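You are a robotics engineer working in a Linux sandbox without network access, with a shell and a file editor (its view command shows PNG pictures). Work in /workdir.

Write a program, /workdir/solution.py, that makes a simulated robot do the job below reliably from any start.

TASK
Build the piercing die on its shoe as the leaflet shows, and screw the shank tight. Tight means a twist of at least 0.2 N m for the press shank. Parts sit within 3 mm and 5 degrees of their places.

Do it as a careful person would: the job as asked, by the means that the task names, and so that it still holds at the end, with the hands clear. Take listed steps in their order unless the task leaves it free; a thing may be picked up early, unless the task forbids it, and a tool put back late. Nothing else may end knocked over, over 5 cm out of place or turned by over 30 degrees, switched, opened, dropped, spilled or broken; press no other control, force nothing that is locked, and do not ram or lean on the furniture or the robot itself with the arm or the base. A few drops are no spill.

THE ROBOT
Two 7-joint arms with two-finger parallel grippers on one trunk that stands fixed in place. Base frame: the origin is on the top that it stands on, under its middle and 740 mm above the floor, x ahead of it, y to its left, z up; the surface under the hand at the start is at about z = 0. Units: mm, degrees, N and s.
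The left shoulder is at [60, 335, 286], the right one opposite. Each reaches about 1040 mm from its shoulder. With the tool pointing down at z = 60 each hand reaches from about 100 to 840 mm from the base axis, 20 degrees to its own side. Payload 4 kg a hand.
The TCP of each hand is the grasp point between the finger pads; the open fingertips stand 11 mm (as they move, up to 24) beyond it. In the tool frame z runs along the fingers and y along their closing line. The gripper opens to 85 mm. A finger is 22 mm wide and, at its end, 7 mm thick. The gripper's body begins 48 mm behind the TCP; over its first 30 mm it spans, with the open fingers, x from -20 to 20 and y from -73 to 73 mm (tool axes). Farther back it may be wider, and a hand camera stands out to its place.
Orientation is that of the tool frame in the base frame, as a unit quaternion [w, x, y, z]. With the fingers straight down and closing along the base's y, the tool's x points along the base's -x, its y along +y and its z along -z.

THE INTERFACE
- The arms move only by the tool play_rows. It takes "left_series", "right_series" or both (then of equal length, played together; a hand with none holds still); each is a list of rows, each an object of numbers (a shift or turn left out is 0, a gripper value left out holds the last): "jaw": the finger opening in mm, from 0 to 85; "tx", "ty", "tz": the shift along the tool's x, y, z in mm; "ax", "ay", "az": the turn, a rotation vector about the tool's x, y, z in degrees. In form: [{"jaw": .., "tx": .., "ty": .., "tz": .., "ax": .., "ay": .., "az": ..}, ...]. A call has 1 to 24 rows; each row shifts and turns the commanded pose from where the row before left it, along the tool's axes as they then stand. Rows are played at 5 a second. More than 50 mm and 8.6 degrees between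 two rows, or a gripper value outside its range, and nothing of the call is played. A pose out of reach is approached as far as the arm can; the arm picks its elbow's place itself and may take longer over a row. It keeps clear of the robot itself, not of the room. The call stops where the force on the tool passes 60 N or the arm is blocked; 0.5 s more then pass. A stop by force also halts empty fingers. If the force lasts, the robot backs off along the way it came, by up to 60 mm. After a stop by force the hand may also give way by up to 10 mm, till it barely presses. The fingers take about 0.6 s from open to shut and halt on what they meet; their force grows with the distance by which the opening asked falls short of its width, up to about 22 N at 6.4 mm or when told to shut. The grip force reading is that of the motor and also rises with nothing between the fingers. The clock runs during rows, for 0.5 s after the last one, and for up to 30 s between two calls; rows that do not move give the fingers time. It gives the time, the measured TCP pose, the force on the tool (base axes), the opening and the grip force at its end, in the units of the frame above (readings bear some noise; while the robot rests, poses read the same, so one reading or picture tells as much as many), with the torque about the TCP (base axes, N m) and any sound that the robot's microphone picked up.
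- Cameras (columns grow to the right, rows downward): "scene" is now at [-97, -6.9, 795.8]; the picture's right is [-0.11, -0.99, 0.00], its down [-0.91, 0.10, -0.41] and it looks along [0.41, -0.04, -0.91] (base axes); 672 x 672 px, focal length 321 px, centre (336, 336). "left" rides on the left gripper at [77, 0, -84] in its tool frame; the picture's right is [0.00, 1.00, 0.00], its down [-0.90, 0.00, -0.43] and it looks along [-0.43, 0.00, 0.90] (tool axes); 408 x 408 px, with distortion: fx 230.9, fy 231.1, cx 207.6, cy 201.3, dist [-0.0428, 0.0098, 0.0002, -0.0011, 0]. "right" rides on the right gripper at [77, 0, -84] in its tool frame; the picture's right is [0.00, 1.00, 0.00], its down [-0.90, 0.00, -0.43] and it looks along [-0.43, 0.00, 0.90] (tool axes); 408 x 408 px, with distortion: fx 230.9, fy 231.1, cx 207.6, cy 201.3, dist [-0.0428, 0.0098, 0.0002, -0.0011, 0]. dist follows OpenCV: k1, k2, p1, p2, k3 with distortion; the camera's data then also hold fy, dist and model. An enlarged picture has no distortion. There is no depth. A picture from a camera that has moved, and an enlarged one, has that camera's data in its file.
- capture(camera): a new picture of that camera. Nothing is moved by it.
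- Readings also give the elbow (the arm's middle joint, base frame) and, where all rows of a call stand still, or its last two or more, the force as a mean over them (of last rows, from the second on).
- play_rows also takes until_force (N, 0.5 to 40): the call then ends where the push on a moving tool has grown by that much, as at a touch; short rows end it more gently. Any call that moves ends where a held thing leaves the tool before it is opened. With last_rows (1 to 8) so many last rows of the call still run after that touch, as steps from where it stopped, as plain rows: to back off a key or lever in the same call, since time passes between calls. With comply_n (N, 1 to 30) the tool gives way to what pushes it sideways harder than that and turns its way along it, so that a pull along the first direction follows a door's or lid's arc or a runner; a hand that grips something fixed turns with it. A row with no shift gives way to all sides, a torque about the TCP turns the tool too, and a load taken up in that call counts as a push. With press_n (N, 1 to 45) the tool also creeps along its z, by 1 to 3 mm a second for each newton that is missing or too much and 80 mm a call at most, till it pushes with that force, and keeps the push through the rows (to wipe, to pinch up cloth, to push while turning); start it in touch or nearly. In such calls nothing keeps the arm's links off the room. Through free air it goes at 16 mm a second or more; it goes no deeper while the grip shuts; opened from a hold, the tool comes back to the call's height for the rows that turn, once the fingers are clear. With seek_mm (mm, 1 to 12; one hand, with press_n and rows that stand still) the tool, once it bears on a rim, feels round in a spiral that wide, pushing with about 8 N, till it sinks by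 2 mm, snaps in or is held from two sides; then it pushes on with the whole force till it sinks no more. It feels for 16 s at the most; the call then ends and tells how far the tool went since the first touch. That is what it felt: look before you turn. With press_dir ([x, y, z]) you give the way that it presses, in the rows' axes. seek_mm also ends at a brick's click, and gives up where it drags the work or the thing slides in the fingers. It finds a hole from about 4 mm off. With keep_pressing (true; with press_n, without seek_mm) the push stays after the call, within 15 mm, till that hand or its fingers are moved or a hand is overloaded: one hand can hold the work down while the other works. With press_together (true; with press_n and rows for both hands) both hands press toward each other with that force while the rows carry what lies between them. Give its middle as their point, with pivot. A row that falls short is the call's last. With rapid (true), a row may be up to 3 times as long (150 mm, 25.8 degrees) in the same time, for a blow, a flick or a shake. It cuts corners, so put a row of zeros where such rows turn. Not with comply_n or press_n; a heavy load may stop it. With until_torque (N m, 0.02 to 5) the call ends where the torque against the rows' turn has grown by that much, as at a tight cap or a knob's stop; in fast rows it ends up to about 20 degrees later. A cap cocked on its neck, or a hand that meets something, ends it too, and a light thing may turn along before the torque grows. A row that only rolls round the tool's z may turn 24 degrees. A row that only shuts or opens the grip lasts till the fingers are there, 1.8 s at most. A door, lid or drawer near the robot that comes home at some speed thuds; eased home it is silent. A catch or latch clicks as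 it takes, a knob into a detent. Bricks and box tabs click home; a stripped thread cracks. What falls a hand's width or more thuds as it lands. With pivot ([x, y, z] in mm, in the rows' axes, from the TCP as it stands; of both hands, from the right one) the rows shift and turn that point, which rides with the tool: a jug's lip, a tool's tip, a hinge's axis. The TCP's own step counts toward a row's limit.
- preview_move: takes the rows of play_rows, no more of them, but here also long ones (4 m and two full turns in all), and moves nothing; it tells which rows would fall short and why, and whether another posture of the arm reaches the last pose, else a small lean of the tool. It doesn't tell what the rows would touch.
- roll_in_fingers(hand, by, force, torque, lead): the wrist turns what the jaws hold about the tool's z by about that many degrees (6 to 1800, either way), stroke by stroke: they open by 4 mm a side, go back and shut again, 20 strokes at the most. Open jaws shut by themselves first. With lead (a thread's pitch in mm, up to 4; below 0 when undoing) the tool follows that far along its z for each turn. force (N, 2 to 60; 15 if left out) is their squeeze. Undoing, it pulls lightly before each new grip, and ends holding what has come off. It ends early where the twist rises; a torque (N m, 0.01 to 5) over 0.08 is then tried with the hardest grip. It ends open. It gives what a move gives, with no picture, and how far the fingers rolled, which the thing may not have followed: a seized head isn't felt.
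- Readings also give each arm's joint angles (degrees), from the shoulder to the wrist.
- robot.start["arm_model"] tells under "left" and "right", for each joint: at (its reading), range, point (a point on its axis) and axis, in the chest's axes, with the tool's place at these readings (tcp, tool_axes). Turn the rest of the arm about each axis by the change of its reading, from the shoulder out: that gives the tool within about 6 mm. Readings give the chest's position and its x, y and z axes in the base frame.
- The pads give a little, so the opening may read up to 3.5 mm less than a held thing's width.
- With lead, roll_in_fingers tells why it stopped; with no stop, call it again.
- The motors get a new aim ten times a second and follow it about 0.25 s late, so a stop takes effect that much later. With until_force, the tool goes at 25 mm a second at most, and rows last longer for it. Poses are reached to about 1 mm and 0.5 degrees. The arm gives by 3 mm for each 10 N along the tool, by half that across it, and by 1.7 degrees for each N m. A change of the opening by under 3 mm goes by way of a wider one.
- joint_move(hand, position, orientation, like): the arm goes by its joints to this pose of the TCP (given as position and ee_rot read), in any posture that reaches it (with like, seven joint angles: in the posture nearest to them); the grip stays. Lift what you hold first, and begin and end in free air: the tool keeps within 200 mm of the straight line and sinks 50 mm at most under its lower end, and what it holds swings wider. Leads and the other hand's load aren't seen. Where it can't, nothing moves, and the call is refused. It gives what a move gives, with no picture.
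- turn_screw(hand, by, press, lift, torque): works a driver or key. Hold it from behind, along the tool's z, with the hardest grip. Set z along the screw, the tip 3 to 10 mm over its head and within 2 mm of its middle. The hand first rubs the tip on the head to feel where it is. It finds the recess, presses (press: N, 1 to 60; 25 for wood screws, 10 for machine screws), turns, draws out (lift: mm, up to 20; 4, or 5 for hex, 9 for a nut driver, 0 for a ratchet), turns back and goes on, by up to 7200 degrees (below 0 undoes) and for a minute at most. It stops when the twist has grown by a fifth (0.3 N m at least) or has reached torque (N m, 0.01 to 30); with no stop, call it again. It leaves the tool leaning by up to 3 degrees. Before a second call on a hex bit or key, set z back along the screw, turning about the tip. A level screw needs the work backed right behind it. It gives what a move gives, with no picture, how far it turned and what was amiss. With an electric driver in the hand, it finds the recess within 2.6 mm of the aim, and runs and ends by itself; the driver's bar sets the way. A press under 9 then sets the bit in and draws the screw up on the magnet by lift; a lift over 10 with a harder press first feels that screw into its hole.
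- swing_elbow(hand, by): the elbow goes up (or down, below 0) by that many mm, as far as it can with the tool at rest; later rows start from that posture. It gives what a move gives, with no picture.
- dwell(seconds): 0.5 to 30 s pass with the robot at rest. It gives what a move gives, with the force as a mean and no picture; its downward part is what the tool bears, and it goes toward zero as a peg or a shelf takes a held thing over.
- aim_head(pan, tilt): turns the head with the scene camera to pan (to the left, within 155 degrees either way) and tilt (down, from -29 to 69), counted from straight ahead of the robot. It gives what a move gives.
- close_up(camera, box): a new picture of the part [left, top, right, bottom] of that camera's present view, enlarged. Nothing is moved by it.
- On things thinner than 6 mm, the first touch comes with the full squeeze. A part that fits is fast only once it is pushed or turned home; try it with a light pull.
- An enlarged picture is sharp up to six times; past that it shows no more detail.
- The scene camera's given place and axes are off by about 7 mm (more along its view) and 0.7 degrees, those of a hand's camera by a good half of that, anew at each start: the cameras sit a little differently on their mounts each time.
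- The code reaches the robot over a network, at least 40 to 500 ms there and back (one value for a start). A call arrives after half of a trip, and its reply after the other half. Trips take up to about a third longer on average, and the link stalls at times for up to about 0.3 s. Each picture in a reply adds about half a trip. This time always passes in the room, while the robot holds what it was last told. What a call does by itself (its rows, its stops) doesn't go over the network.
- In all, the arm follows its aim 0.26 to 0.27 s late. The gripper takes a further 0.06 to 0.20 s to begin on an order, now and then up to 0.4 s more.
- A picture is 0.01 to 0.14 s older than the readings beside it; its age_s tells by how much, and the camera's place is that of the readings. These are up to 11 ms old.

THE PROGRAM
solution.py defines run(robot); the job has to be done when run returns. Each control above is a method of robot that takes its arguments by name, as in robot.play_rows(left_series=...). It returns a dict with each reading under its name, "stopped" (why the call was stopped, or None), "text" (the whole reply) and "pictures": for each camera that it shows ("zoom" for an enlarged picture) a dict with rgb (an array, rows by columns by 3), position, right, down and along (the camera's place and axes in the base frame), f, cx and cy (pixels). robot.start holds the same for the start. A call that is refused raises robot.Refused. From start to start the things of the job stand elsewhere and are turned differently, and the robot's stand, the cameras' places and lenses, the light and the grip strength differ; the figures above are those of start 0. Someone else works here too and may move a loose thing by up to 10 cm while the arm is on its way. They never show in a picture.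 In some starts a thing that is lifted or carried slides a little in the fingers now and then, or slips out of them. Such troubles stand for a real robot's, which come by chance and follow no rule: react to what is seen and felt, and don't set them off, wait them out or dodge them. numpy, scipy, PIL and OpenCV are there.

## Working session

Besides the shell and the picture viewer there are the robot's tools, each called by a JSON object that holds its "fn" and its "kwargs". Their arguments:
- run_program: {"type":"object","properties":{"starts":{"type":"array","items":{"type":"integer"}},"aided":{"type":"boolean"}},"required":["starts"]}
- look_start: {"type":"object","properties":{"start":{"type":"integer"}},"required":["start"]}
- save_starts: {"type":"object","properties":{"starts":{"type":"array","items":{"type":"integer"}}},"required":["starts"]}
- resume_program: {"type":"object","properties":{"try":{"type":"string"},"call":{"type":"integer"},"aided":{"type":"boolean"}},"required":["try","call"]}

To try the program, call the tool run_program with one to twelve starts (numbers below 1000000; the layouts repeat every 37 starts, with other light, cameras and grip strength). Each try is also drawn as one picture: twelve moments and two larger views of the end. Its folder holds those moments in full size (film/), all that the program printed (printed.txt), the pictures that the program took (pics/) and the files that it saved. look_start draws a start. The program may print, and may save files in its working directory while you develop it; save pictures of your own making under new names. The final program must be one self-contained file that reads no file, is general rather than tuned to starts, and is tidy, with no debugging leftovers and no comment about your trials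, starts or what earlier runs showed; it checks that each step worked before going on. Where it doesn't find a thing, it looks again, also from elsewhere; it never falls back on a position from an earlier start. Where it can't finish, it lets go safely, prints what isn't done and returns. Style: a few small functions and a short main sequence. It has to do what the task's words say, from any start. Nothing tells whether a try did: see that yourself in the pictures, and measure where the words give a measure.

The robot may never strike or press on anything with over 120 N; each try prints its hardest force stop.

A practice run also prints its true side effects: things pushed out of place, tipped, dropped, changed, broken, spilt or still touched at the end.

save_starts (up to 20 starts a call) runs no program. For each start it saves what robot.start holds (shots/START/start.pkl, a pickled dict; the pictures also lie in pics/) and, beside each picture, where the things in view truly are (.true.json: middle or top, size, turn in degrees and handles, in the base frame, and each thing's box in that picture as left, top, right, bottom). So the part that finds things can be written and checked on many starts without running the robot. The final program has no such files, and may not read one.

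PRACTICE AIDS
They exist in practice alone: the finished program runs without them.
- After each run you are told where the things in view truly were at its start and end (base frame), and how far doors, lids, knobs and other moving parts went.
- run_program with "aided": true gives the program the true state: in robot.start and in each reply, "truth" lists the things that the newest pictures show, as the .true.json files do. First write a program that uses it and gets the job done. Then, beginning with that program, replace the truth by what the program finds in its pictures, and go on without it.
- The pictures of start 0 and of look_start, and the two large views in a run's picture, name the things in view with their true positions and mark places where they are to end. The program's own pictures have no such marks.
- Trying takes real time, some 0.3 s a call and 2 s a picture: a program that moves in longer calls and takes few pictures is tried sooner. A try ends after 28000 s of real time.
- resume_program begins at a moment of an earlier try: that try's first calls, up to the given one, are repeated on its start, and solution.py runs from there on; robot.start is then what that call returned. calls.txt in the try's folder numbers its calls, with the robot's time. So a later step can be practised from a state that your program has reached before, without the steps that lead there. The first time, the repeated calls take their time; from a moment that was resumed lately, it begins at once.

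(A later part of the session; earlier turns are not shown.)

View /tmp/m.png

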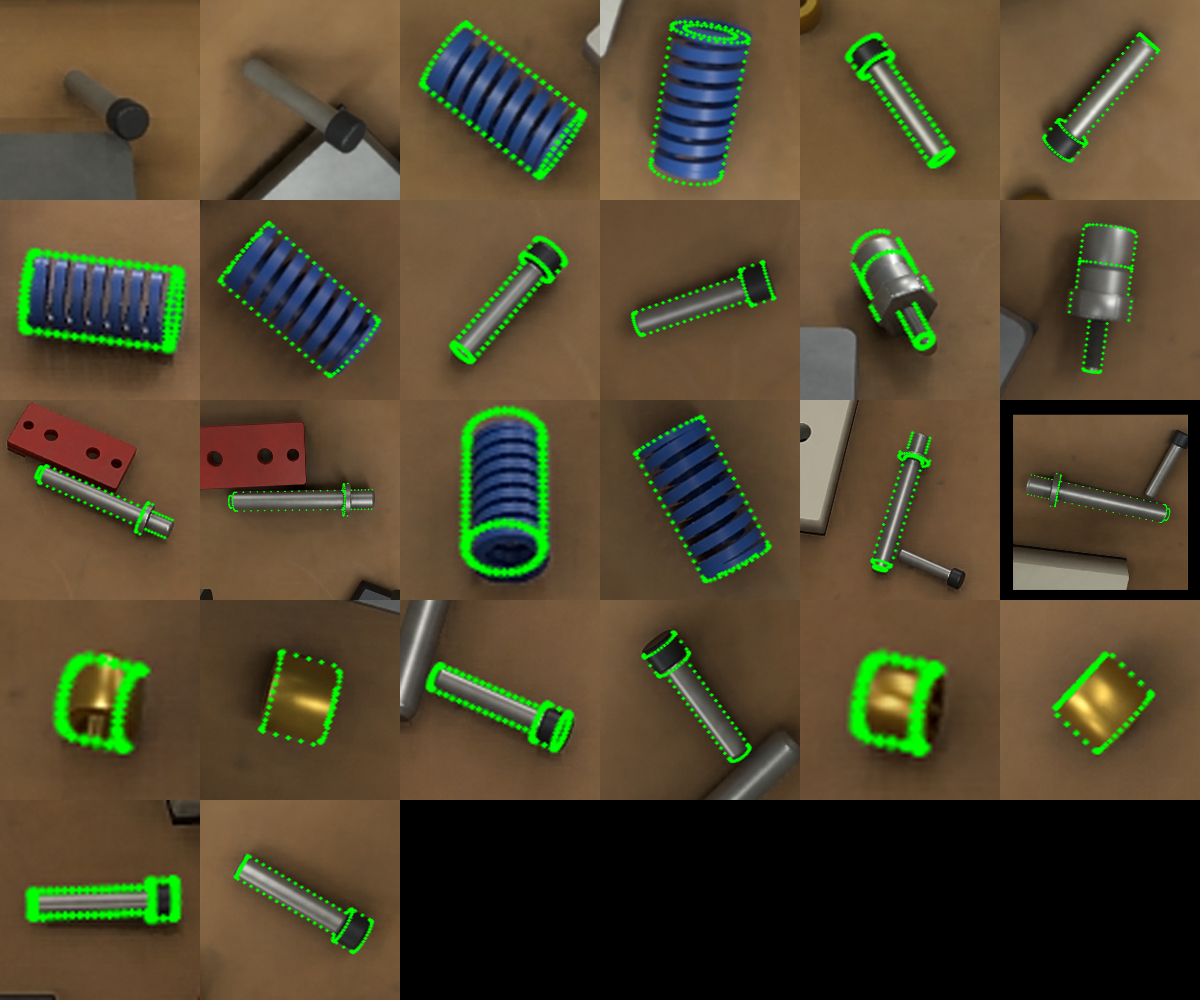

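```bash
cd /workdir; ls dev; wc -l dev/p*.py; cat dev/b.sh
```

```text
aided.py
b.sh
base0.py
build.sh
calls.py
devlog.py
e1.py
e2.py
e3.py
e4.py
e5.py
e6.py
e7.py
e8.py
last.sh
logs.py
logwrap.py
mock.py
mont.py
names.py
p1_model.py
p2_plan.py
p3_hand.py
p4_camera.py
p5_see.py
p6_job.py
truth.py
v0.py
vt.py
  256 dev/p1_model.py
  302 dev/p2_plan.py
  137 dev/p3_hand.py
  144 dev/p4_camera.py
  290 dev/p5_see.py
  325 dev/p6_job.py
 1454 total
#!/bin/bash
# b.sh      -> dev build with logging;   b.sh final -> the clean program
cd /workdir/dev
if [ "$1" = final ]; then ./build.sh p1_model.py p2_plan.py p4_camera.py p3_hand.py p5_see.py p6_job.py
else ./build.sh p1_model.py p2_plan.py p4_camera.py p3_hand.py p5_see.py p6_job.py logwrap.py devlog.py "$@"; fi
python3 -m py_compile /workdir/solution.py && wc -l /workdir/solution.py
```

```bash
cd /workdir; cat dev/p1_model.py dev/p2_plan.py
```

```text
"""Build the piercing die on its shoe and screw the press shank tight.

The head camera maps the bench, and the hand cameras are calibrated on the shoe. Each part is
then measured from close by, gripped, measured again in the fingers and eased into its seat.
Poses are 4 x 4 matrices in the base frame; lengths are in mm and angles in degrees.
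"""
import re
from contextlib import suppress
from dataclasses import dataclass, replace
from functools import cache, cached_property
from itertools import product

import cv2
import numpy as np
from scipy import ndimage
from scipy.optimize import least_squares
from scipy.spatial.transform import Rotation


class Trouble(Exception):
    """A step did not work."""


# ---------------------------------------------------------------- poses

def shift(x=0.0, y=0.0, z=0.0):
    pose = np.eye(4)
    pose[:3, 3] = x, y, z
    return pose


def turn(x=0.0, y=0.0, z=0.0):
    pose = np.eye(4)
    pose[:3, :3] = Rotation.from_rotvec([x, y, z], degrees=True).as_matrix()
    return pose


def nudge(six):
    return shift(*six[:3]) @ turn(*six[3:6])


def apply(pose, points):
    """Points carried by a pose, or by each pose of a stack."""
    return points @ np.swapaxes(pose[..., :3, :3], -1, -2) + pose[..., None, :3, 3]


def rotvec(pose):
    return Rotation.from_matrix(pose[:3, :3]).as_rotvec(degrees=True)


def apart(a, b):
    return np.linalg.norm(a[:3, 3] - b[:3, 3])


inv = np.linalg.inv
DOWN = turn(y=180)


# ---------------------------------------------------------------- the things of the job

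@dataclass(eq=False)
class Kind:
    """A shape that stands on its origin, z up. Its sections are (bottom, top, radius) if it is
    round, else (bottom, top, length, width); rings are the circles (x, z, radius) that show."""
    name: str
    colour: str
    sections: tuple
    rings: tuple = ()
    grip: float = 0.0       # height of the middle of the grip
    pinch: float = 0.0      # how far the fingertips reach below that
    width: float = 0.0      # opening of the jaws on it
    weight: float = 0.5     # in N
    count: int = 1          # how many of them there are
    lean: float = 50.0      # most that the tool may lean when it seats the part
    sunk: float = 0.0       # how much of its height is out of the fingers' reach once it is seated
    lying: tuple = ()       # if it has fallen over: the height of its origin, its slope and its grip

    @property
    def round(self):
        return len(self.sections[0]) == 3

    @property
    def height(self):
        return self.sections[-1][1]

    @property
    def on_its_side(self):
        return shift(z=self.lying[0]) @ turn(y=90 - self.lying[1])


def bores(z, *pairs):
    return tuple({(side * x, z, r) for x, r in pairs for side in (1, -1)})


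SHOE = Kind("shoe", "grey", ((0, 25, 216.4, 110.2),), bores(25, (78, 8.6), (20, 7.4)))
LEAFLET = Kind("leaflet", "light", ((0, 1, 420, 297),))
RACK = Kind("pillar holder", "light", ((0, 33, 180, 70),))
CUP = Kind("shank holder", "light", ((0, 33, 60, 60),), bores(33, (0, 5.5)))
BLOCK = Kind("die block", "dark", ((0, 16, 104, 48),), bores(16, (20, 10.65), (42, 4.85)), 9.5, 6.5, 48, 5.2)
STRIPPER = Kind("stripper bridge", "red", ((0, 14, 104, 48),), bores(14, (20, 6.25), (42, 4.85)), 9, 6, 48, 1.7)
PUNCH_PLATE = Kind("punch plate", "light", ((0, 16, 196, 54),),
                   bores(16, (78, 8.85), (20, 5.7), (0, 5.7)), 9.5, 6.5, 54, 4)
TOP_PLATE = Kind("top plate", "green", ((0, 16, 196, 54),), bores(16, (78, 8.85), (0, 6.15)), 9.5, 6.5, 54, 4)
BUTTON = Kind("die button", "brass", ((0, 16, 10),), ((0, 16, 9), (0, 16, 5.33), (0, 1, 9.8)),
              11, 5, 20, count=2, lean=10, sunk=16, lying=(10, 0, 11))
PILLAR = Kind("guide pillar", "grey", ((0, 20, 8), (20, 25, 13.5), (25, 118, 8), (118, 122, 5.35)),
              ((0, 122, 5.35), (0, 118, 8), (0, 25, 13.3), (0, 25, 8)), 105, 12, 16, 2.1, 2, lying=(15, -3.4, 80))
SPRING = Kind("die spring", "blue", ((0, 50, 13),), ((0, 50, 13), (0, 50, 8.75), (0, 0, 13)),
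              37, 11, 27, count=2, sunk=29, lying=(13, 0, 34))
PUNCH = Kind("round punch", "dark", ((0, 47, 4.9), (47, 57, 7.4)), ((0, 56.2, 7.4), (0, 47, 7.4), (0, 0.5, 4.8)),
             52, 11, 15, count=2, sunk=47, lying=(4.9, 3, 53))
SHANK = Kind("press shank", "grey", ((0, 26, 4.3), (26, 38, 14.3), (38, 68, 12.4)),
             ((0, 68, 11.4), (0, 51.5, 12.4), (0, 1, 4)), 56, 11, 25, 1.7, lying=(14.9, -2, 57))
LOOSE = (RACK, CUP, TOP_PLATE, STRIPPER, PUNCH_PLATE, BLOCK, SPRING, BUTTON, PILLAR, SHANK, PUNCH)

PILLAR_IN_RACK = 13         # height of a pillar's foot in its holder
LEAFLET_LEAN = 63.2         # slope of the leaflet's face
WALL = 335                  # the bench ends at a wall this far behind the shoe's middle


@dataclass(eq=False)
class Thing:
    kind: Kind
    pose: np.ndarray
    seated: bool = False


def upright(pose):
    return pose[2, 2] > 0.7


def solid(pose, bottom, top, *size):
    """An upright box or cylinder: its frame, its half sizes and its radius."""
    half = (0, 0, size[0]) if len(size) == 1 else (size[0] / 2, size[1] / 2, 0)
    return pose @ shift(z=(bottom + top) / 2), np.array([*half[:2], (top - bottom) / 2]), half[2]


def solids_of(thing):
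    pose = thing.pose
    solids = [solid(pose, *section) for section in thing.kind.sections]
    if thing.kind is SHOE:
        solids += [solid(pose @ shift(x), 25, 54, 4) for x in (42, -42)]
        solids.append(solid(pose, 0, 24, 280, 30))
    if thing.kind is LEAFLET:
        solids.append(solid(pose @ shift(y=-45), -90, 0, 420, 200))
    return solids


def distance(points, solids, horizon=125.0):
    """Signed distance from each point to the nearest of the solids, up to the horizon."""
    rows = np.ascontiguousarray(points.reshape(-1, 3).T, np.float32)
    low, high = rows.min(1, initial=1e4), rows.max(1, initial=-1e4)
    nearest = np.full(rows.shape[1], horizon, np.float32)
    for frame, half, radius in solids:
        extent = np.abs(frame[:3, :3]) @ half + radius + horizon
        if (frame[:3, 3] + extent > low).all() and (frame[:3, 3] - extent < high).all():
            axes = frame[:3, :3].T.astype(np.float32)
            x, y, z = np.abs(axes @ rows - np.float32(axes @ frame[:3, 3:])) - np.float32(half[:, None])
            nearest = np.minimum(nearest, beyond(beyond(x, y) - np.float32(radius), z))
    return nearest.reshape(points.shape[:-1])


def beyond(a, b):
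    """Signed distance from a corner, for points that are a and b outside its two faces."""
    return np.sqrt(np.maximum(a, 0) ** 2 + np.maximum(b, 0) ** 2) + np.minimum(np.maximum(a, b), 0)


def clearance(poses, balls, solids):
    """Least gap to the solids of balls (x, y, z, radius) that ride on each of the poses."""
    return (distance(apply(poses, balls[:, :3]), solids) - balls[:, 3]).min(-1)


def balls_of(kind, pose):
    """Balls that stand for a part at a pose."""
    balls = []
    for bottom, top, *size in kind.sections:
        if kind.round:
            balls += [(0, 0, z, size[0]) for z in np.linspace(bottom + 4, top - 4, int((top - bottom) / 15) + 2)]
        else:
            balls += [(x, y, top / 2, 9) for x in np.linspace(-1, 1, 11) * (size[0] / 2 - 7)
                      for y in np.linspace(-1, 1, 3) * (size[1] / 2 - 7)]
    balls = np.array(balls, float)
    return np.c_[apply(pose, balls[:, :3]), balls[:, 3]]


# ---------------------------------------------------------------- the robot's own shape and joints

UPPER_ARM, FOREARM, WRIST, LINK = 420.8, 314.3, 309.5, 50
LIMITS = np.array([165, 115, 165, 139, 165, 110, 160])
SWIVELS = (0, 20, -20, 45, -45)
MOMENT = 33.5               # N m that the shoulder lifts with ease
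TRUNK = [solid(shift(), 0, 45, 52), solid(shift(5), 0, 115, 140, 54), solid(shift(-10), 0, 900, 24),
         solid(shift(-70), 730, 900, 160, 130)]
BENCH = [solid(shift(), -200, 0, 5000, 5000)]
LOW_AIR = [solid(shift(), -200, 108, 5000, 5000)]      # where there may be things that were not seen


def fingertip(jaw):
    """How far the fingertips stand beyond the TCP."""
    return float(np.interp(jaw, [0, 25, 40, 54, 70, 85], [24, 23.9, 22.7, 20.4, 16.3, 10.8]))


def gripper_balls(jaw):
    tip, gap = fingertip(jaw), jaw / 2
    half = [(x, y, tip - back, 0) for x in (-11, 0, 11) for back in (0, 12, 24)
            for y in (gap, gap + 8 + back / 6)]
    half += [(x, gap + 12, tip - 42, 11) for x in (-5, 5)]
    half += [(0, gap / 2 + 30, tip / 2 - 50, 17), (0, gap / 4 + 43, -65, 18), (0, 22, -68, 21), (55, 28, -160, 28)]
    middle = [(77, 0, -98, 24), (50, 0, -125, 24)] + [(0, 0, z, 52) for z in range(-100, -311, -42)]
    return np.array(half + [(x, -y, z, r) for x, y, z, r in half] + middle, float)


def finger_solids(tool, jaw):
    """What hides the hand camera's view."""
    tip, gap = fingertip(jaw), jaw / 2
    solids = [solid(tool, -140, -50, 50, 150)]
    for side in (1, -1):
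        solids.append(solid(tool @ shift(y=side * (gap + 5)), tip - 40, tip + 1, 24, 12))
        solids.append(solid(tool @ shift(y=side * (gap + 24)), -60, tip - 33, 40, 50))
    return solids


def spin(order, angles):
    return Rotation.from_euler(order, angles, degrees=True).as_matrix()


def forward(shoulder, joints):
    """Tool poses, and points along the arm, for rows of joint angles."""
    upper = spin("ZY", joints[:, :2])
    fore = upper @ spin("ZY", joints[:, 2:4])
    tools = np.tile(np.eye(4), (len(joints), 1, 1))
    tools[:, :3, :3] = fore @ spin("ZYZ", joints[:, 4:]) * [-1, -1, 1]
    elbow = shoulder + UPPER_ARM * upper[:, :, 2]
    wrist = elbow + FOREARM * fore[:, :, 2]
    tools[:, :3, 3] = wrist + WRIST * tools[:, :3, 2]
    links = [shoulder + t * (elbow - shoulder) for t in np.linspace(0.3, 1, 6)]
    links += [elbow + t * (wrist - elbow) for t in np.linspace(0.2, 1, 5)]
    return tools, np.stack(links, 1)


def inverse(shoulder, tools, swivel):
    """Joint angles for tool poses with the third joint at swivel, and whether they are usable."""
    reach = tools[:, :3, 3] - WRIST * tools[:, :3, 2] - shoulder
    span, level = np.linalg.norm(reach, axis=1), np.hypot(reach[:, 0], reach[:, 1])
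    bend = np.arccos(((span ** 2 - UPPER_ARM ** 2 - FOREARM ** 2) / (2 * UPPER_ARM * FOREARM)).clip(-1, 1))
    out = FOREARM * np.sin(bend)
    aside = np.arcsin((out * np.sin(np.radians(swivel)) / level).clip(-1, 1))
    pitch = (np.arctan2(level * np.cos(aside), reach[:, 2])
             - np.arctan2(out * np.cos(np.radians(swivel)), UPPER_ARM + FOREARM * np.cos(bend)))
    arm = np.degrees(np.c_[np.arctan2(reach[:, 1], reach[:, 0]) - aside, pitch, 0 * bend + np.radians(swivel), bend])
    rest = np.swapaxes(spin("ZY", arm[:, :2]) @ spin("ZY", arm[:, 2:]), 1, 2) @ tools[:, :3, :3] * [-1, -1, 1]
    flip = np.where(rest[:, 0, 2] < 0, -1, 1)
    joints = np.c_[arm, np.degrees(np.c_[np.arctan2(flip * rest[:, 1, 2], flip * rest[:, 0, 2]),
                                         flip * np.arccos(rest[:, 2, 2].clip(-1, 1)),
                                         np.arctan2(flip * rest[:, 2, 1], -flip * rest[:, 2, 0])])]
    return joints, (np.abs(joints) < LIMITS).all(1) & (joints[:, 3] > 20) & (np.abs(aside) < 1.1)


# ---------------------------------------------------------------- planning

CARRY = 160                 # height of a part's foot while it is carried
LEVER = 80                  # N mm that a part gripped off its middle may put on the pads
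PARKED = np.array([0, -30, 0, 85, 0, 100, 0], float)


class Scene:
    """What is known to stand on the bench."""

    def __init__(self):
        self.things, self.bench = [], None
        self.gone = []          # things that turned out not to be where they were thought to be

    def forget(self, thing):
        self.things.remove(thing)
        self.gone.append(thing)

    def all(self, kind):
        return [thing for thing in self.things if thing.kind is kind]

    def loose(self, kind):
        return [thing for thing in self.all(kind) if not thing.seated]

    def lacks(self, kind):
        return len(self.all(kind)) < kind.count

    @property
    def shoe(self):
        return self.all(SHOE)[0].pose

    def solids(self, but=None):
        return [each for thing in self.things if thing is not but for each in solids_of(thing)]

    def room(self):
        """The leaflet and the wall behind it."""
        leaflet = self.all(LEAFLET)[0]
        side = np.sign((inv(self.shoe) @ leaflet.pose)[1, 3])
        return solids_of(leaflet) + [solid(self.shoe @ shift(y=side * (WALL + 500)), 0, 2000, 5000, 1000)]


def points_on(box, step, margin=0):
    """A grid of points over the top of a box, at z = 0."""
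    frame, (x, y, _), _ = box
    grid = np.mgrid[margin - x:x - margin:step, margin - y:y - margin:step, 0:1].reshape(3, -1).T
    return apply(frame, grid) * [1, 1, 0]


def heading(pose):
    """Where a thing points on the bench: its length, or its top if it lies on its side."""
    axis = pose[:3, 0] if upright(pose) else pose[:3, 2]
    return np.degrees(np.arctan2(axis[1], axis[0]))


def spins(kind, pose):
    """The turns about its own axis that make no difference to a part."""
    return range(0, 360, 15 if kind.round and upright(pose) else 180)


def grasps(thing, lean):
    """Tool poses that hold a part, leaning by so much about the jaws' closing line."""
    kind, tip, tools = thing.kind, fingertip(thing.kind.width), []
    middle = (thing.pose @ shift(z=kind.grip if upright(thing.pose) else kind.lying[2]))[:3, 3]
    floor = thing.pose[2, 3] - (0 if upright(thing.pose) else kind.lying[0])
    for angle in spins(kind, thing.pose):
        tool = turn(z=heading(thing.pose) + angle) @ DOWN @ turn(y=lean)
        tool[:3, 3] = middle - [0, 0, kind.pinch] - tool[:3, :3] @ [-np.clip(lean / 5, -8, 8), 0, tip]
        tool[2, 3] += max(0, floor + 2.2 - lowest_finger(tool, kind.width))
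        tools.append(tool)
    return np.array(tools)


def lowest_finger(tool, jaw):
    return apply(tool, np.array([[x, 0, fingertip(jaw)] for x in (-11, 11)]))[:, 2].min()


def is_seat(goal):
    return goal[2, 3] > 0 and upright(goal)


def releases(kind, goal, grip):
    """Tool poses at which a part, held with this grip, is let go at its goal."""
    tools = np.array([goal @ turn(z=angle) @ inv(grip) for angle in (spins(kind, goal) if upright(goal) else [0])])
    short = (goal[2, 3] + kind.sunk) * is_seat(goal) + 1.8 - lowest_finger(tools[0], kind.width)
    return shift(z=max(0, short)) @ tools


@dataclass
class Option:
    """A tool pose, with the pose and the posture in which the arm hovers over it."""
    cost: float = np.inf
    tool: np.ndarray = None
    hover: np.ndarray = None
    joints: np.ndarray = None
    jaw: float = 0.0


class Reach:
    """What one arm can get to without touching anything."""

    def __init__(self, side, scene):
        self.side, self.scene = side, scene
        self.shoulder = np.array([60, side * 332, 286], float)
        self.joints = PARKED * 1
        self.other_arm = [solid(shift(60, -side * 332), 0, 650, 55), solid(shift(55, -side * 332), 480, 900, 560, 160)]

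    def room(self):
        return self.scene.room() + TRUNK + self.other_arm

    def costs(self, tools, rise, load=0.0):
        """For each pose the cost of going straight up from it by rise, and the posture up there."""
        best, joints = np.full(len(tools), np.inf), np.zeros((len(tools), 7))
        for swivel in SWIVELS:
            low, fine = inverse(self.shoulder, tools, swivel)
            high, fine_too = inverse(self.shoulder, shift(z=rise) @ tools, swivel)
            use = np.flatnonzero(fine & fine_too & (np.abs(high - low).max(1) < 60))
            if not len(use):
                continue
            both = np.stack([low[use], high[use]])
            links = forward(self.shoulder, both.reshape(-1, 7))[1]
            gap = distance(links, self.room() + BENCH).min(1).reshape(2, -1).min(0) - LINK
            cramped = (15 - (LIMITS - np.abs(both))).clip(0).sum(2) + (35 - both[..., 3]).clip(0)
            cramped += 2 * (15 - np.abs(both[..., 5])).clip(0)
            moment = np.linalg.norm((19 * links[:len(use), 5] + 21 * links[:len(use), -1] + (12 + load) * tools[use, :3, 3]
                                     - (52 + load) * self.shoulder)[:, :2], axis=1) / 1000
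            cost = (abs(swivel) / 20 + cramped.max(0) / 12 + (60 - gap).clip(0) / 15 + 5 * (moment - MOMENT).clip(0)
                    + np.abs(high[use] - self.joints).max(1) / 200)
            better = (gap > 15) & (cost < best[use])
            best[use[better]], joints[use[better]] = cost[better], high[use[better]]
        return best, joints

    def option(self, tools, jaws, rise, part=None):
        """The best of these tool poses, for jaws that open and shut there, round the part if any."""
        cost, joints = self.costs(tools, rise, part.kind.weight if part else 0) if len(tools) else ([], [])
        use = np.flatnonzero(np.isfinite(cost))
        if not len(use):
            return Option()
        balls = np.vstack([gripper_balls(jaw) for jaw in jaws])
        others = self.scene.solids(but=part) + self.room()
        own = clearance(tools[use], gripper_balls(max(jaws)), solids_of(part) if part else [])
        gap = np.min([clearance(shift(z=z) @ tools[use], balls, others) for z in (10, rise / 2, rise)], 0)
        free = (clearance(tools[use], balls, others + BENCH) > 1.2) & (gap > 3) & (own > 2)
        cost = np.where(free, cost[use] + (18 - gap).clip(0) / 3, np.inf)
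        best = np.argmin(cost)
        tool = tools[use[best]]
        return Option(cost[best], tool, shift(z=rise) @ tool, joints[use[best]], max(jaws))

    def pick(self, part, goal, lean, offset=0, height=CARRY, spare=18):
        """The best grip with this lean that does not leave the tool leaning too much at the goal."""
        kind = part.kind
        tools = shift(*offset * part.pose[:3, 0]) @ grasps(part, lean)
        tools = tools[-(goal @ inv(part.pose) @ tools)[:, 2, 2] > np.cos(np.radians(4 + (kind.lean if is_seat(goal) else 50)))]
        return self.option(tools, (kind.width, kind.width + spare), max(50, height - part.pose[2, 3]), part)

    def place(self, part, grip, goal):
        away, part.pose = part.pose, shift(z=-1000)
        width = part.kind.width
        option = self.option(releases(part.kind, goal, grip), (width, width + 10), CARRY - goal[2, 3])
        part.pose = away
        return option

    def vantage(self, point, back, roll=None):
        """A pose that far back from a point, from which the hand camera sees it; and the wrist's roll there."""
        tools = np.array([shift(*point) @ turn(z=angle) @ DOWN @ turn(y=lean) @ shift(z=-back)
                          for angle in range(0, 360, 15) for lean in (0, 15, -15, 30, 45)])
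        cost, joints = self.costs(tools, 0)
        cost += 40 * (1 + tools[:, 2, 2]) + (0 if roll is None else np.abs(joints[:, 6] - roll) / 10)
        cost[clearance(tools, gripper_balls(85), self.room() + self.scene.solids() + LOW_AIR) < 35] = np.inf
        best = np.argmin(cost)
        return Option(cost[best], tools[best], tools[best], joints[best])


@dataclass
class Plan:
    """An arm takes a part at a pick, and carries it to a goal or drags it there along a way."""
    cost: float = np.inf
    arm: Reach = None
    part: Thing = None
    pick: Option = None
    goal: np.ndarray = None
    way: np.ndarray = None


def ways_to_grip(kind):
    """Cost, lean, offset from the middle, height of the lift and spare opening; plainest first.
    A lean below zero turns the camera toward the bench."""
    offsets = [0] if kind.round else min(22, LEVER / kind.weight) * np.array([0, 1, -1])
    return sorted((abs(lean) / 7 + max(0, -20 - lean) / 8 + abs(offset) / 6 + extra, lean, offset, height, spare)
                  for lean in range(-50, 51, 10) for offset in offsets
                  for extra, height, spare in ((0, CARRY, 18), (6, 90, 11)))


def plan(arms, part, goal, limit=np.inf):
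    """The arm and the pick that take a part to a goal at the least cost."""
    best = Plan(limit)
    for base, *way in ways_to_grip(part.kind):
        for rank, arm in enumerate(arms):
            cost = base + 1.5 * rank
            if cost >= best.cost:
                continue
            pick = arm.pick(part, goal, *way)
            cost += pick.cost
            if cost < best.cost:
                cost += arm.place(part, inv(pick.tool) @ part.pose, goal).cost
            if cost < best.cost:
                best = Plan(cost, arm, part, pick, goal)
    return best if best.arm else Plan()


def plan_from(pose, arms, part, seat, limit):
    """The plan that there would be if the part stood at that pose."""
    here, part.pose = part.pose, pose
    best = plan(arms, part, seat, limit)
    part.pose = here
    return best


def free_spots(scene, part):
    """Poses on the bench with room round them; one that has fallen over may stay on its side."""
    kind = part.kind
    rests = [turn(z=angle) for angle in ((0,) if kind.round else (0, 60, 120))]
    if not upright(part.pose):
        rests = rests * (kind.height < 2 * kind.width) + [turn(z=angle) @ kind.on_its_side for angle in range(0, 360, 90)]
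    spots = np.array([shift(*point) @ rest for point in points_on(scene.bench, 70, 100) for rest in rests])
    room = clearance(spots, balls_of(kind, np.eye(4)), scene.solids(but=part) + scene.room() + TRUNK)
    worth = room.clip(max=70) - np.array([apart(spot, shift(450)) / 8 - 40 * upright(spot) for spot in spots])
    return [spots[i] for i in np.argsort(-worth)[:60] if room[i] > 25]


def plan_halfway(arms, part, seat, limit):
    """How a part can be set down at a spot from where it can be taken to its seat."""
    if plan(arms, part, part.pose, limit).arm:
        for spot in free_spots(arms[0].scene, part):
            best = plan(arms, part, spot, limit) if plan_from(spot, arms, part, seat, 8 if upright(spot) else 20).arm else Plan()
            if best.arm:
                return best
    return Plan()


def trail(part, hitch, way, drawbar):
    """The poses through which a flat part goes when it is drawn along at a point of its length:
    it swings in like a trailer whose wheels are that far behind."""
    tail, poses = hitch - np.sign(hitch) * drawbar, [part.pose]
    for _ in range(16):
        front, back = apply(poses[-1], np.array([[hitch, 0, 0], [tail, 0, 0]]))
        x, y, _ = (front + way / 16 - back) * np.sign(hitch)
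        poses.append(shift(*front + way / 16) @ turn(z=np.degrees(np.arctan2(y, x))) @ shift(-hitch))
    return np.array(poses)


def drags(arms, part):
    """The drags that bring a flat part toward the open bench in front of the shoe, and touch nothing."""
    scene = arms[0].scene
    others, balls = scene.solids(but=part) + scene.room() + TRUNK, balls_of(part.kind, np.eye(4))
    front = shift(*(2 * scene.shoe - scene.all(LEAFLET)[0].pose)[:2, 3])
    for side, length, angle in product((1, -1), (50, 100, 150), range(0, 360, 30)):
        hitch, way = side * (part.kind.sections[0][2] / 2 - 20), length * turn(z=angle)[:3, 0]
        trails = np.array([trail(part, hitch, way, drawbar) for drawbar in (110, 170, 280)])
        gaps, end = clearance(trails, balls, others).min(0), trails[1, -1]
        gain = apart(part.pose, front) - apart(end, front)
        if gaps.min() > min(12, gaps[0] - 1) and gain > -55:
            touch = plan_touch(arms, part, (part.pose @ shift(hitch, 0, part.kind.height))[:3, 3], way)
            if touch.arm:
                yield replace(touch, goal=end, cost=touch.cost + (150 - gain) / 8 + max(0, 30 - gaps[-1]) / 3)


def plan_drag(arms, part, seat, limit):
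    """How closed fingertips can draw a flat part to where it can be gripped or, with no limit, just nearer."""
    for best in () if part.kind.round else sorted(drags(arms, part), key=lambda drag: drag.cost)[:16]:
        if limit == np.inf or plan_from(best.goal, arms, part, seat, limit - 5).arm:
            return best
    return Plan()


def plan_touch(arms, part, spot, way):
    """How closed fingertips can be set on a spot of a part and moved along a way from there."""
    best = Plan()
    for lean, arm in product((0, 20, 35, 45, 52, 58), arms):
        x, y, _ = spot - arm.shoulder
        tools = np.array([turn(z=np.degrees(np.arctan2(y, x)) + angle + 90 + side * 90) @ DOWN @ turn(y=side * lean)
                          @ shift(side * 11 * np.sign(lean), 0, -24) for side in (1, -1) for angle in (0, 25, -25)])
        tools = shift(*spot + [0, 0, 3]) @ tools
        tools = tools[np.isfinite(arm.costs(shift(*way) @ tools, 80)[0])]
        sweep = np.array([shift(*share * way - [0, 0, 10]) @ tools for share in np.linspace(0, 1, 6)])
        gaps = clearance(sweep, gripper_balls(0), arm.scene.solids(but=part) + arm.room()).min(0)
        option = arm.option(tools[gaps > 18], (0,), 90)
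        if option.cost + lean / 10 < best.cost:
            best = Plan(option.cost + lean / 10, arm, part, option, way=way)
    return best


def decide(arms, parts, seat):
    """The plan that takes one of these parts to the seat, or else nearer to it."""
    means = ((plan, 22), (plan_halfway, 22), (plan_drag, 22), (plan, 30), (plan_halfway, 30),
             (plan_drag, np.inf), (plan, np.inf), (plan_halfway, np.inf))
    for (planner, limit), part in product(means, parts):
        best = planner(arms, part, seat, limit)
        if best.arm:
            return best
    raise Trouble(f"no hand can get at the {parts[0].kind.name}")
```

```bash
cd /workdir; cat dev/p4_camera.py dev/p3_hand.py
```

```text
# ---------------------------------------------------------------- pictures

def pose_of(picture):
    pose = shift(*picture["position"])
    pose[:3, :3] = Rotation.from_matrix(np.array([picture[k] for k in ("right", "down", "along")]).T).as_matrix()
    return pose


class View:
    """A picture with the lens and the pose of its camera; fix takes the given pose to the true one."""

    def __init__(self, picture, fix, blinds=()):
        self.rgb, self.blinds = np.asarray(picture["rgb"], np.uint8), list(blinds)
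        self.given = pose_of(picture)
        self.pose = self.given @ fix
        self.focal = np.array([picture["f"], picture.get("fy", picture["f"])])
        self.centre = np.array([picture["cx"], picture["cy"]]) - 0.5
        self.bend = np.array(picture.get("dist", np.zeros(5)))
        self.blurred = {}

    def project(self, points, pose=None):
        pose = self.pose if pose is None else pose
        ahead = (points - pose[:3, 3]) @ pose[:3, :3]
        flat = ahead[..., :2] / np.maximum(ahead[..., 2:], 1)
        if self.bend.any():
            (k1, k2, p1, p2, k3), (x, y) = self.bend, np.moveaxis(flat.clip(-1.5, 1.5), -1, 0)
            r2 = x * x + y * y
            gain = 1 + r2 * (k1 + r2 * (k2 + r2 * k3))
            flat = np.stack((x * gain + 2 * p1 * x * y + p2 * (r2 + 2 * x * x),
                             y * gain + 2 * p2 * x * y + p1 * (r2 + 2 * y * y)), -1)
        return flat * self.focal + self.centre

    def shows(self, pixels):
        return ((pixels > 3) & (pixels < np.array(self.rgb.shape[1::-1]) - 4)).all(-1)

    def scale(self, point):
        """Pixels to the millimetre at a point."""
        return self.focal[0] / max(50, (point - self.pose[:3, 3]) @ self.pose[:3, 2])

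    @cached_property
    def colours(self):
        """For each colour, how well the picture fits it, from 0 to 1, at half its size."""
        red, green, blue = np.log(cv2.pyrDown(self.rgb) + np.float32(6)).transpose(2, 0, 1)
        warm, yellow = red - green, green - blue
        bench = (np.abs(warm - 0.3) < 0.17) & (np.abs(yellow - 0.42) < 0.22)
        if bench.mean() > 0.05:     # take out the colour cast, which the bench gives away
            warm, yellow = warm - np.median(warm[bench]) + 0.26, yellow - np.median(yellow[bench]) + 0.37
        wood = ramp(warm + yellow, 0.3, 0.5) * ramp(warm, 0.65, 0.5) * ramp(yellow - warm, 0.6, 0.4) * ramp(warm, 0.1, 0.2)
        light = green - (np.median(green[wood > 0.5]) if wood.mean() > 0.05 else np.median(green))
        plain = ramp(np.abs(warm + yellow - 0.05), 0.55, 0.35) * ramp(np.abs(warm), 0.35, 0.2)
        return {"wood": wood, "red": ramp(warm, 0.6, 0.85), "green": ramp(warm, -0.2, -0.4) * ramp(yellow, 0, 0.15),
                "blue": ramp(yellow, -0.25, -0.45), "brass": ramp(yellow - warm, 0.3, 0.6) * ramp(warm, 0, 0.1),
                "dark": plain * ramp(light, 0.1, -0.2), "grey": plain * ramp(light, -0.9, -0.6),
                "light": plain * ramp(light, -0.3, 0)}

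    def shade(self, colour, points, blur=0):
        """How much of a colour shows at each of the points, or within so many pixels of it."""
        image = cv2.GaussianBlur(self.colours[colour], (0, 0), blur / 2) if blur else self.colours[colour]
        return sample(image, self.project(points) / 2)

    @cached_property
    def edges(self):
        """Thin lines along the picture's edges, as vectors at twice the angle of their normals."""
        dx, dy = (cv2.Sobel(cv2.GaussianBlur(self.rgb, (0, 0), 1), cv2.CV_16S, *order) for order in ((1, 0), (0, 1)))
        doubled = np.zeros(dx.shape[:2], np.complex64)
        for channel in range(3):
            doubled += (dx[..., channel] + np.complex64(1j) * dy[..., channel]) ** 2
        strength = np.abs(doubled) ** 0.5 + 1e-3
        grain = 6 + 2 * float(np.percentile(strength[::3, ::3], 35))
        doubled *= cv2.Canny(dx, dy, 0.5 * grain, 0.8 * grain, L2gradient=True) > 0
        doubled *= ramp(strength, 0.5 * grain, 2.5 * grain) / strength ** 2
        return doubled[..., None].view(np.float32)

    def agreement(self, pixels, normals, slack):
        """How well each row of pixels lies on edges with these normals, give or take slack pixels."""
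        slack = 1.2 * 1.5 ** round(max(0, np.log(slack / 1.2) / np.log(1.5)))
        if slack not in self.blurred:
            self.blurred[slack] = cv2.GaussianBlur(self.edges, (0, 0), slack)
        seen, (x, y) = sample(self.blurred[slack], pixels) * slack * 2.5, np.moveaxis(normals, -1, 0)
        return (seen[..., 0] * (x * x - y * y) + seen[..., 1] * 2 * x * y).clip(-0.5, 1).mean(-1)

    def offsets(self, pixels, normals, reach):
        """How far along its normal the strongest edge lies from each pixel, and how far to trust that."""
        steps = np.arange(-reach - 2, reach + 2.1, 0.5)
        profiles = sample(self.rgb, pixels[:, None] + steps[:, None] * normals[:, None])
        slopes = np.linalg.norm(ndimage.gaussian_filter1d(profiles, 1.6, axis=1, order=1), axis=2)
        peaks = (slopes >= np.roll(slopes, 1, 1)) & (slopes > np.roll(slopes, -1, 1)) & (np.abs(steps) <= reach)
        best = np.argmax(peaks * slopes * np.exp(-(steps / reach) ** 2), 1).clip(1, len(steps) - 2)
        rows = np.arange(len(best))
        before, top, after = (slopes[rows, best + i] for i in (-1, 0, 1))
        fine = (before - after) / np.minimum(before - 2 * top + after, -1e-6) / 4
        return steps[best] + fine.clip(-0.5, 0.5), peaks[rows, best] * ramp(top, 0.6, 2.5)


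def ramp(values, none, full):
    return np.clip((values - none) / (full - none), 0, 1).astype(np.float32)


def sample(image, pixels):
    """The values of an image between its pixels."""
    rows = np.float32(pixels).reshape(1, -1, 2)
    values = [cv2.remap(image, rows[:, i:i + 30000], None, cv2.INTER_LINEAR) for i in range(0, rows.shape[1], 30000)]
    return np.float32(np.hstack(values) if values else []).reshape(pixels.shape[:-1] + image.shape[2:])


class Camera:
    def __init__(self, robot, name):
        self.robot, self.name, self.fix = robot, name, np.eye(4)
        self.lens = View(robot.start["pictures"][name], self.fix)

    def enlarged(self, left, top, size, blinds=()):
        box = [int(left), int(top), int(left) + int(size), int(top) + int(size)]
        return View(self.robot.close_up(camera=self.name, box=box)["pictures"]["zoom"], self.fix, blinds)

    def mosaic(self):
        """The whole picture, and its middle again, pieced together from enlarged ones."""
        whole, strips = View(self.robot.capture(camera=self.name)["pictures"][self.name], self.fix), []
        size = len(whole.rgb) // 4
        lefts = [size // 2 + column * size for column in range(3)]
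        for y in (size, 2 * size):
            tiles = [self.enlarged(x, y, size) for x in lefts]
            for x, tile in zip(lefts, tiles):
                tile.rgb = cv2.convertScaleAbs(tile.rgb, alpha=whole.rgb[y:y + size, x:x + size].mean() / tile.rgb.mean())
            tiles[0].rgb = np.hstack([tile.rgb for tile in tiles])
            strips.append(tiles[0])
        strips[0].rgb = np.vstack([strip.rgb for strip in strips])
        return whole, strips[0]

    def close_up(self, given, points, blinds=()):
        """An enlarged picture that takes in these points, when the camera's given pose is that."""
        full = len(self.lens.rgb)
        pixels = self.lens.project(points, given @ self.fix).clip(0, full)
        size = np.clip(np.ptp(pixels, axis=0).max() + 4, full / 6, full)
        left, top = ((pixels.min(0) + pixels.max(0) - size) / 2).clip(0, full - size)
        return self.enlarged(left, top, size, blinds)


def corners(kind, pose, margin):
    """Corners of a box round a thing."""
    size = np.max([(2 * s[2],) * 2 if kind.round else s[2:] for s in kind.sections], 0) / 2 + margin
    return apply(pose, np.array([(x * size[0], y * size[1], z) for x in (1, -1) for y in (1, -1)
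                                 for z in (-margin / 2, kind.height + margin / 2)]))


# ---------------------------------------------------------------- moving

class Hand(Reach):
    """One arm with its gripper and its camera."""

    def __init__(self, robot, name, scene):
        super().__init__(1 if name == "left" else -1, scene)
        self.robot, self.name = robot, name
        self.signs = np.array([-1, 1, 1, 1, 1, 1, 1] if name == "left" else [1, 1, -1, 1, -1, 1, -1])
        self.part = self.grip = None        # what it holds, and that part's pose in the tool frame
        self.shaky = False                  # whether the part may have turned in the fingers
        self.dice = np.random.default_rng(0)
        self.read(robot.start)
        self.camera = Camera(robot, name)
        self.mount = inv(self.pose) @ self.camera.lens.given

    def read(self, reply):
        w, x, y, z = reply[f"{self.name}_ee_rot"]
        self.pose = shift(*reply[f"{self.name}_position"])
        self.pose[:3, :3] = Rotation.from_quat([x, y, z, w]).as_matrix()
        self.joints = self.signs * reply[f"{self.name}_joint angles"]
        self.opening = reply[f"{self.name}_opening"]
        self.force = np.array(reply[f"{self.name}_contact_force"])
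        if self.part and self.opening < self.part.kind.width - 7:
            lost, self.part = self.part, None
            lost.pose = self.pose @ self.grip
            self.scene.forget(lost)
            self.jaws(lost.kind.width)
            raise Trouble(f"the {lost.kind.name} slipped out of the fingers")
        return reply

    def play(self, rows, **options):
        return self.read(self.robot.play_rows(**{f"{self.name}_series": rows}, **options))

    def look(self, kind, pose, margin):
        """An enlarged picture of the hand camera that takes in a thing, with a margin round it."""
        return self.camera.close_up(self.pose @ self.mount, corners(kind, pose, margin), finger_solids(self.pose, self.opening))

    def jaws(self, opening):
        self.play([{"jaw": float(np.clip(opening, 0, 85))}])

    def glide(self, goal, step=40, gain=1.0, **options):
        """Go straight to a pose; tell whether the hand got there without a stop."""
        move = inv(self.pose) @ goal
        way, twist = gain * move[:3, 3], gain * rotvec(move)
        count = int(max(np.linalg.norm(way) / step, np.linalg.norm(twist) / 6)) + 1
        steps = [[*way @ turn(*twist * i / count)[:3, :3], *twist] for i in range(count)]
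        rows = [{key: float(value / count) for key, value in zip(("tx", "ty", "tz", "ax", "ay", "az"), each)}
                for each in steps]
        return not any(self.play(rows[i:i + 24], **options)["stopped"] for i in range(0, count, 24))

    def go(self, goal, step=40, **options):
        unstopped = self.glide(goal, step, **options)
        if unstopped and apart(self.pose, goal) > 3:
            self.play([{}] * 3)             # far out, the arm takes longer to follow
        if not unstopped or apart(self.pose, goal) > 8:
            raise Trouble(f"the {self.name} hand was held up on its way")

    def lift(self, by, step=20, **options):
        return self.glide(shift(z=by) @ self.pose, step, **options)

    def settle(self, goal):
        """Take out what is left of the way to a pose close by."""
        for _ in range(3):
            if apart(self.pose, goal) < 0.35 and np.linalg.norm(rotvec(inv(self.pose) @ goal)) < 0.3:
                return
            self.glide(goal, gain=0.7)

    def rise(self, height):
        """Go straight up till the fingertips and what they hold are at least that high."""
        balls = self.balls()
        lowest = (apply(self.pose, balls[:, :3])[:, 2] - balls[:, 3]).min()
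        if lowest < height - 3:
            self.lift(height - lowest, 40)

    def balls(self):
        balls = gripper_balls(self.opening)
        return np.vstack([balls, balls_of(self.part.kind, self.grip)]) if self.part else balls

    def gaps(self, path, solids):
        """How far arm, gripper and load keep from the solids at each posture of a path."""
        tools, links = forward(self.shoulder, path)
        return np.minimum(clearance(tools, self.balls(), solids), distance(links, solids).min(1) - LINK)

    def route(self, goal, solids):
        """Postures that lead to the goal with room to spare; detours are drawn at random."""
        line = np.linspace(self.joints, goal, 4)
        for spread in np.linspace(0, 7, 500) ** 2:
            stops = line.copy()
            stops[1:3] += spread * (self.dice.normal(size=7) + self.dice.normal(size=(2, 7)) / 2) / 2
            stops[1:3] = stops[1:3].clip(-LIMITS, LIMITS)
            path = np.vstack([np.linspace(a, b, 16)[:-1] for a, b in zip(stops, stops[1:])] + [goal])
            gaps = self.gaps(path, solids + LOW_AIR)
            walked = np.r_[0, np.abs(np.diff(path, axis=0))[:, :6].max(1).cumsum()]
            need = np.minimum(gaps[0] - 4 + walked / 2, gaps[-1] - 4 + (walked[-1] - walked) / 2).clip(max=30)
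            if (gaps >= need).all():
                return [stop for a, b in zip(stops, stops[1:]) for stop in self.split(a, b)] if spread \
                    else self.split(self.joints, goal)
        raise Trouble(f"the {self.name} arm finds no free way")

    def split(self, start, end):
        """A move of the joints, cut into pieces over which the tool goes nearly straight."""
        spots = forward(self.shoulder, np.linspace(start, end, 9))[0][:, :3, 3]
        bulge = np.linalg.norm(spots - np.linspace(spots[0], spots[-1], 9), axis=1).max()
        if bulge < 110 and spots[:, 2].min() > spots[[0, -1], 2].min() - 25:
            return [end]
        return self.split(start, (start + end) / 2) + self.split((start + end) / 2, end)

    def travel(self, joints, pose=None, solids=None):
        """Go by the joints to a posture, and there to the exact pose if one is given."""
        solids = solids or self.room() + self.scene.solids(but=self.part)
        for _ in range(4):
            stops = self.route(joints, solids)
            poses = list(forward(self.shoulder, np.array(stops))[0])
            if pose is not None:
                poses[-1] = pose
            try:
                if all(self.swing(stop, at) for stop, at in zip(stops, poses)):
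                    return
            except self.robot.Refused:
                continue
        raise Trouble(f"the {self.name} arm did not get where it was sent")

    def swing(self, joints, pose):
        x, y, z, w = Rotation.from_matrix(pose[:3, :3]).as_quat()
        reply = self.read(self.robot.joint_move(
            hand=self.name, position=pose[:3, 3].tolist(), orientation=[float(w), float(x), float(y), float(z)],
            like=(self.signs * joints).tolist()))
        if reply["stopped"]:
            raise Trouble(f"the {self.name} arm was stopped: {reply['stopped']}")
        return np.abs(self.joints - joints).max() < 30

    def park(self, solids=None):
        if np.abs(self.joints - PARKED).max() > 15:
            self.travel(PARKED, solids=solids)
```

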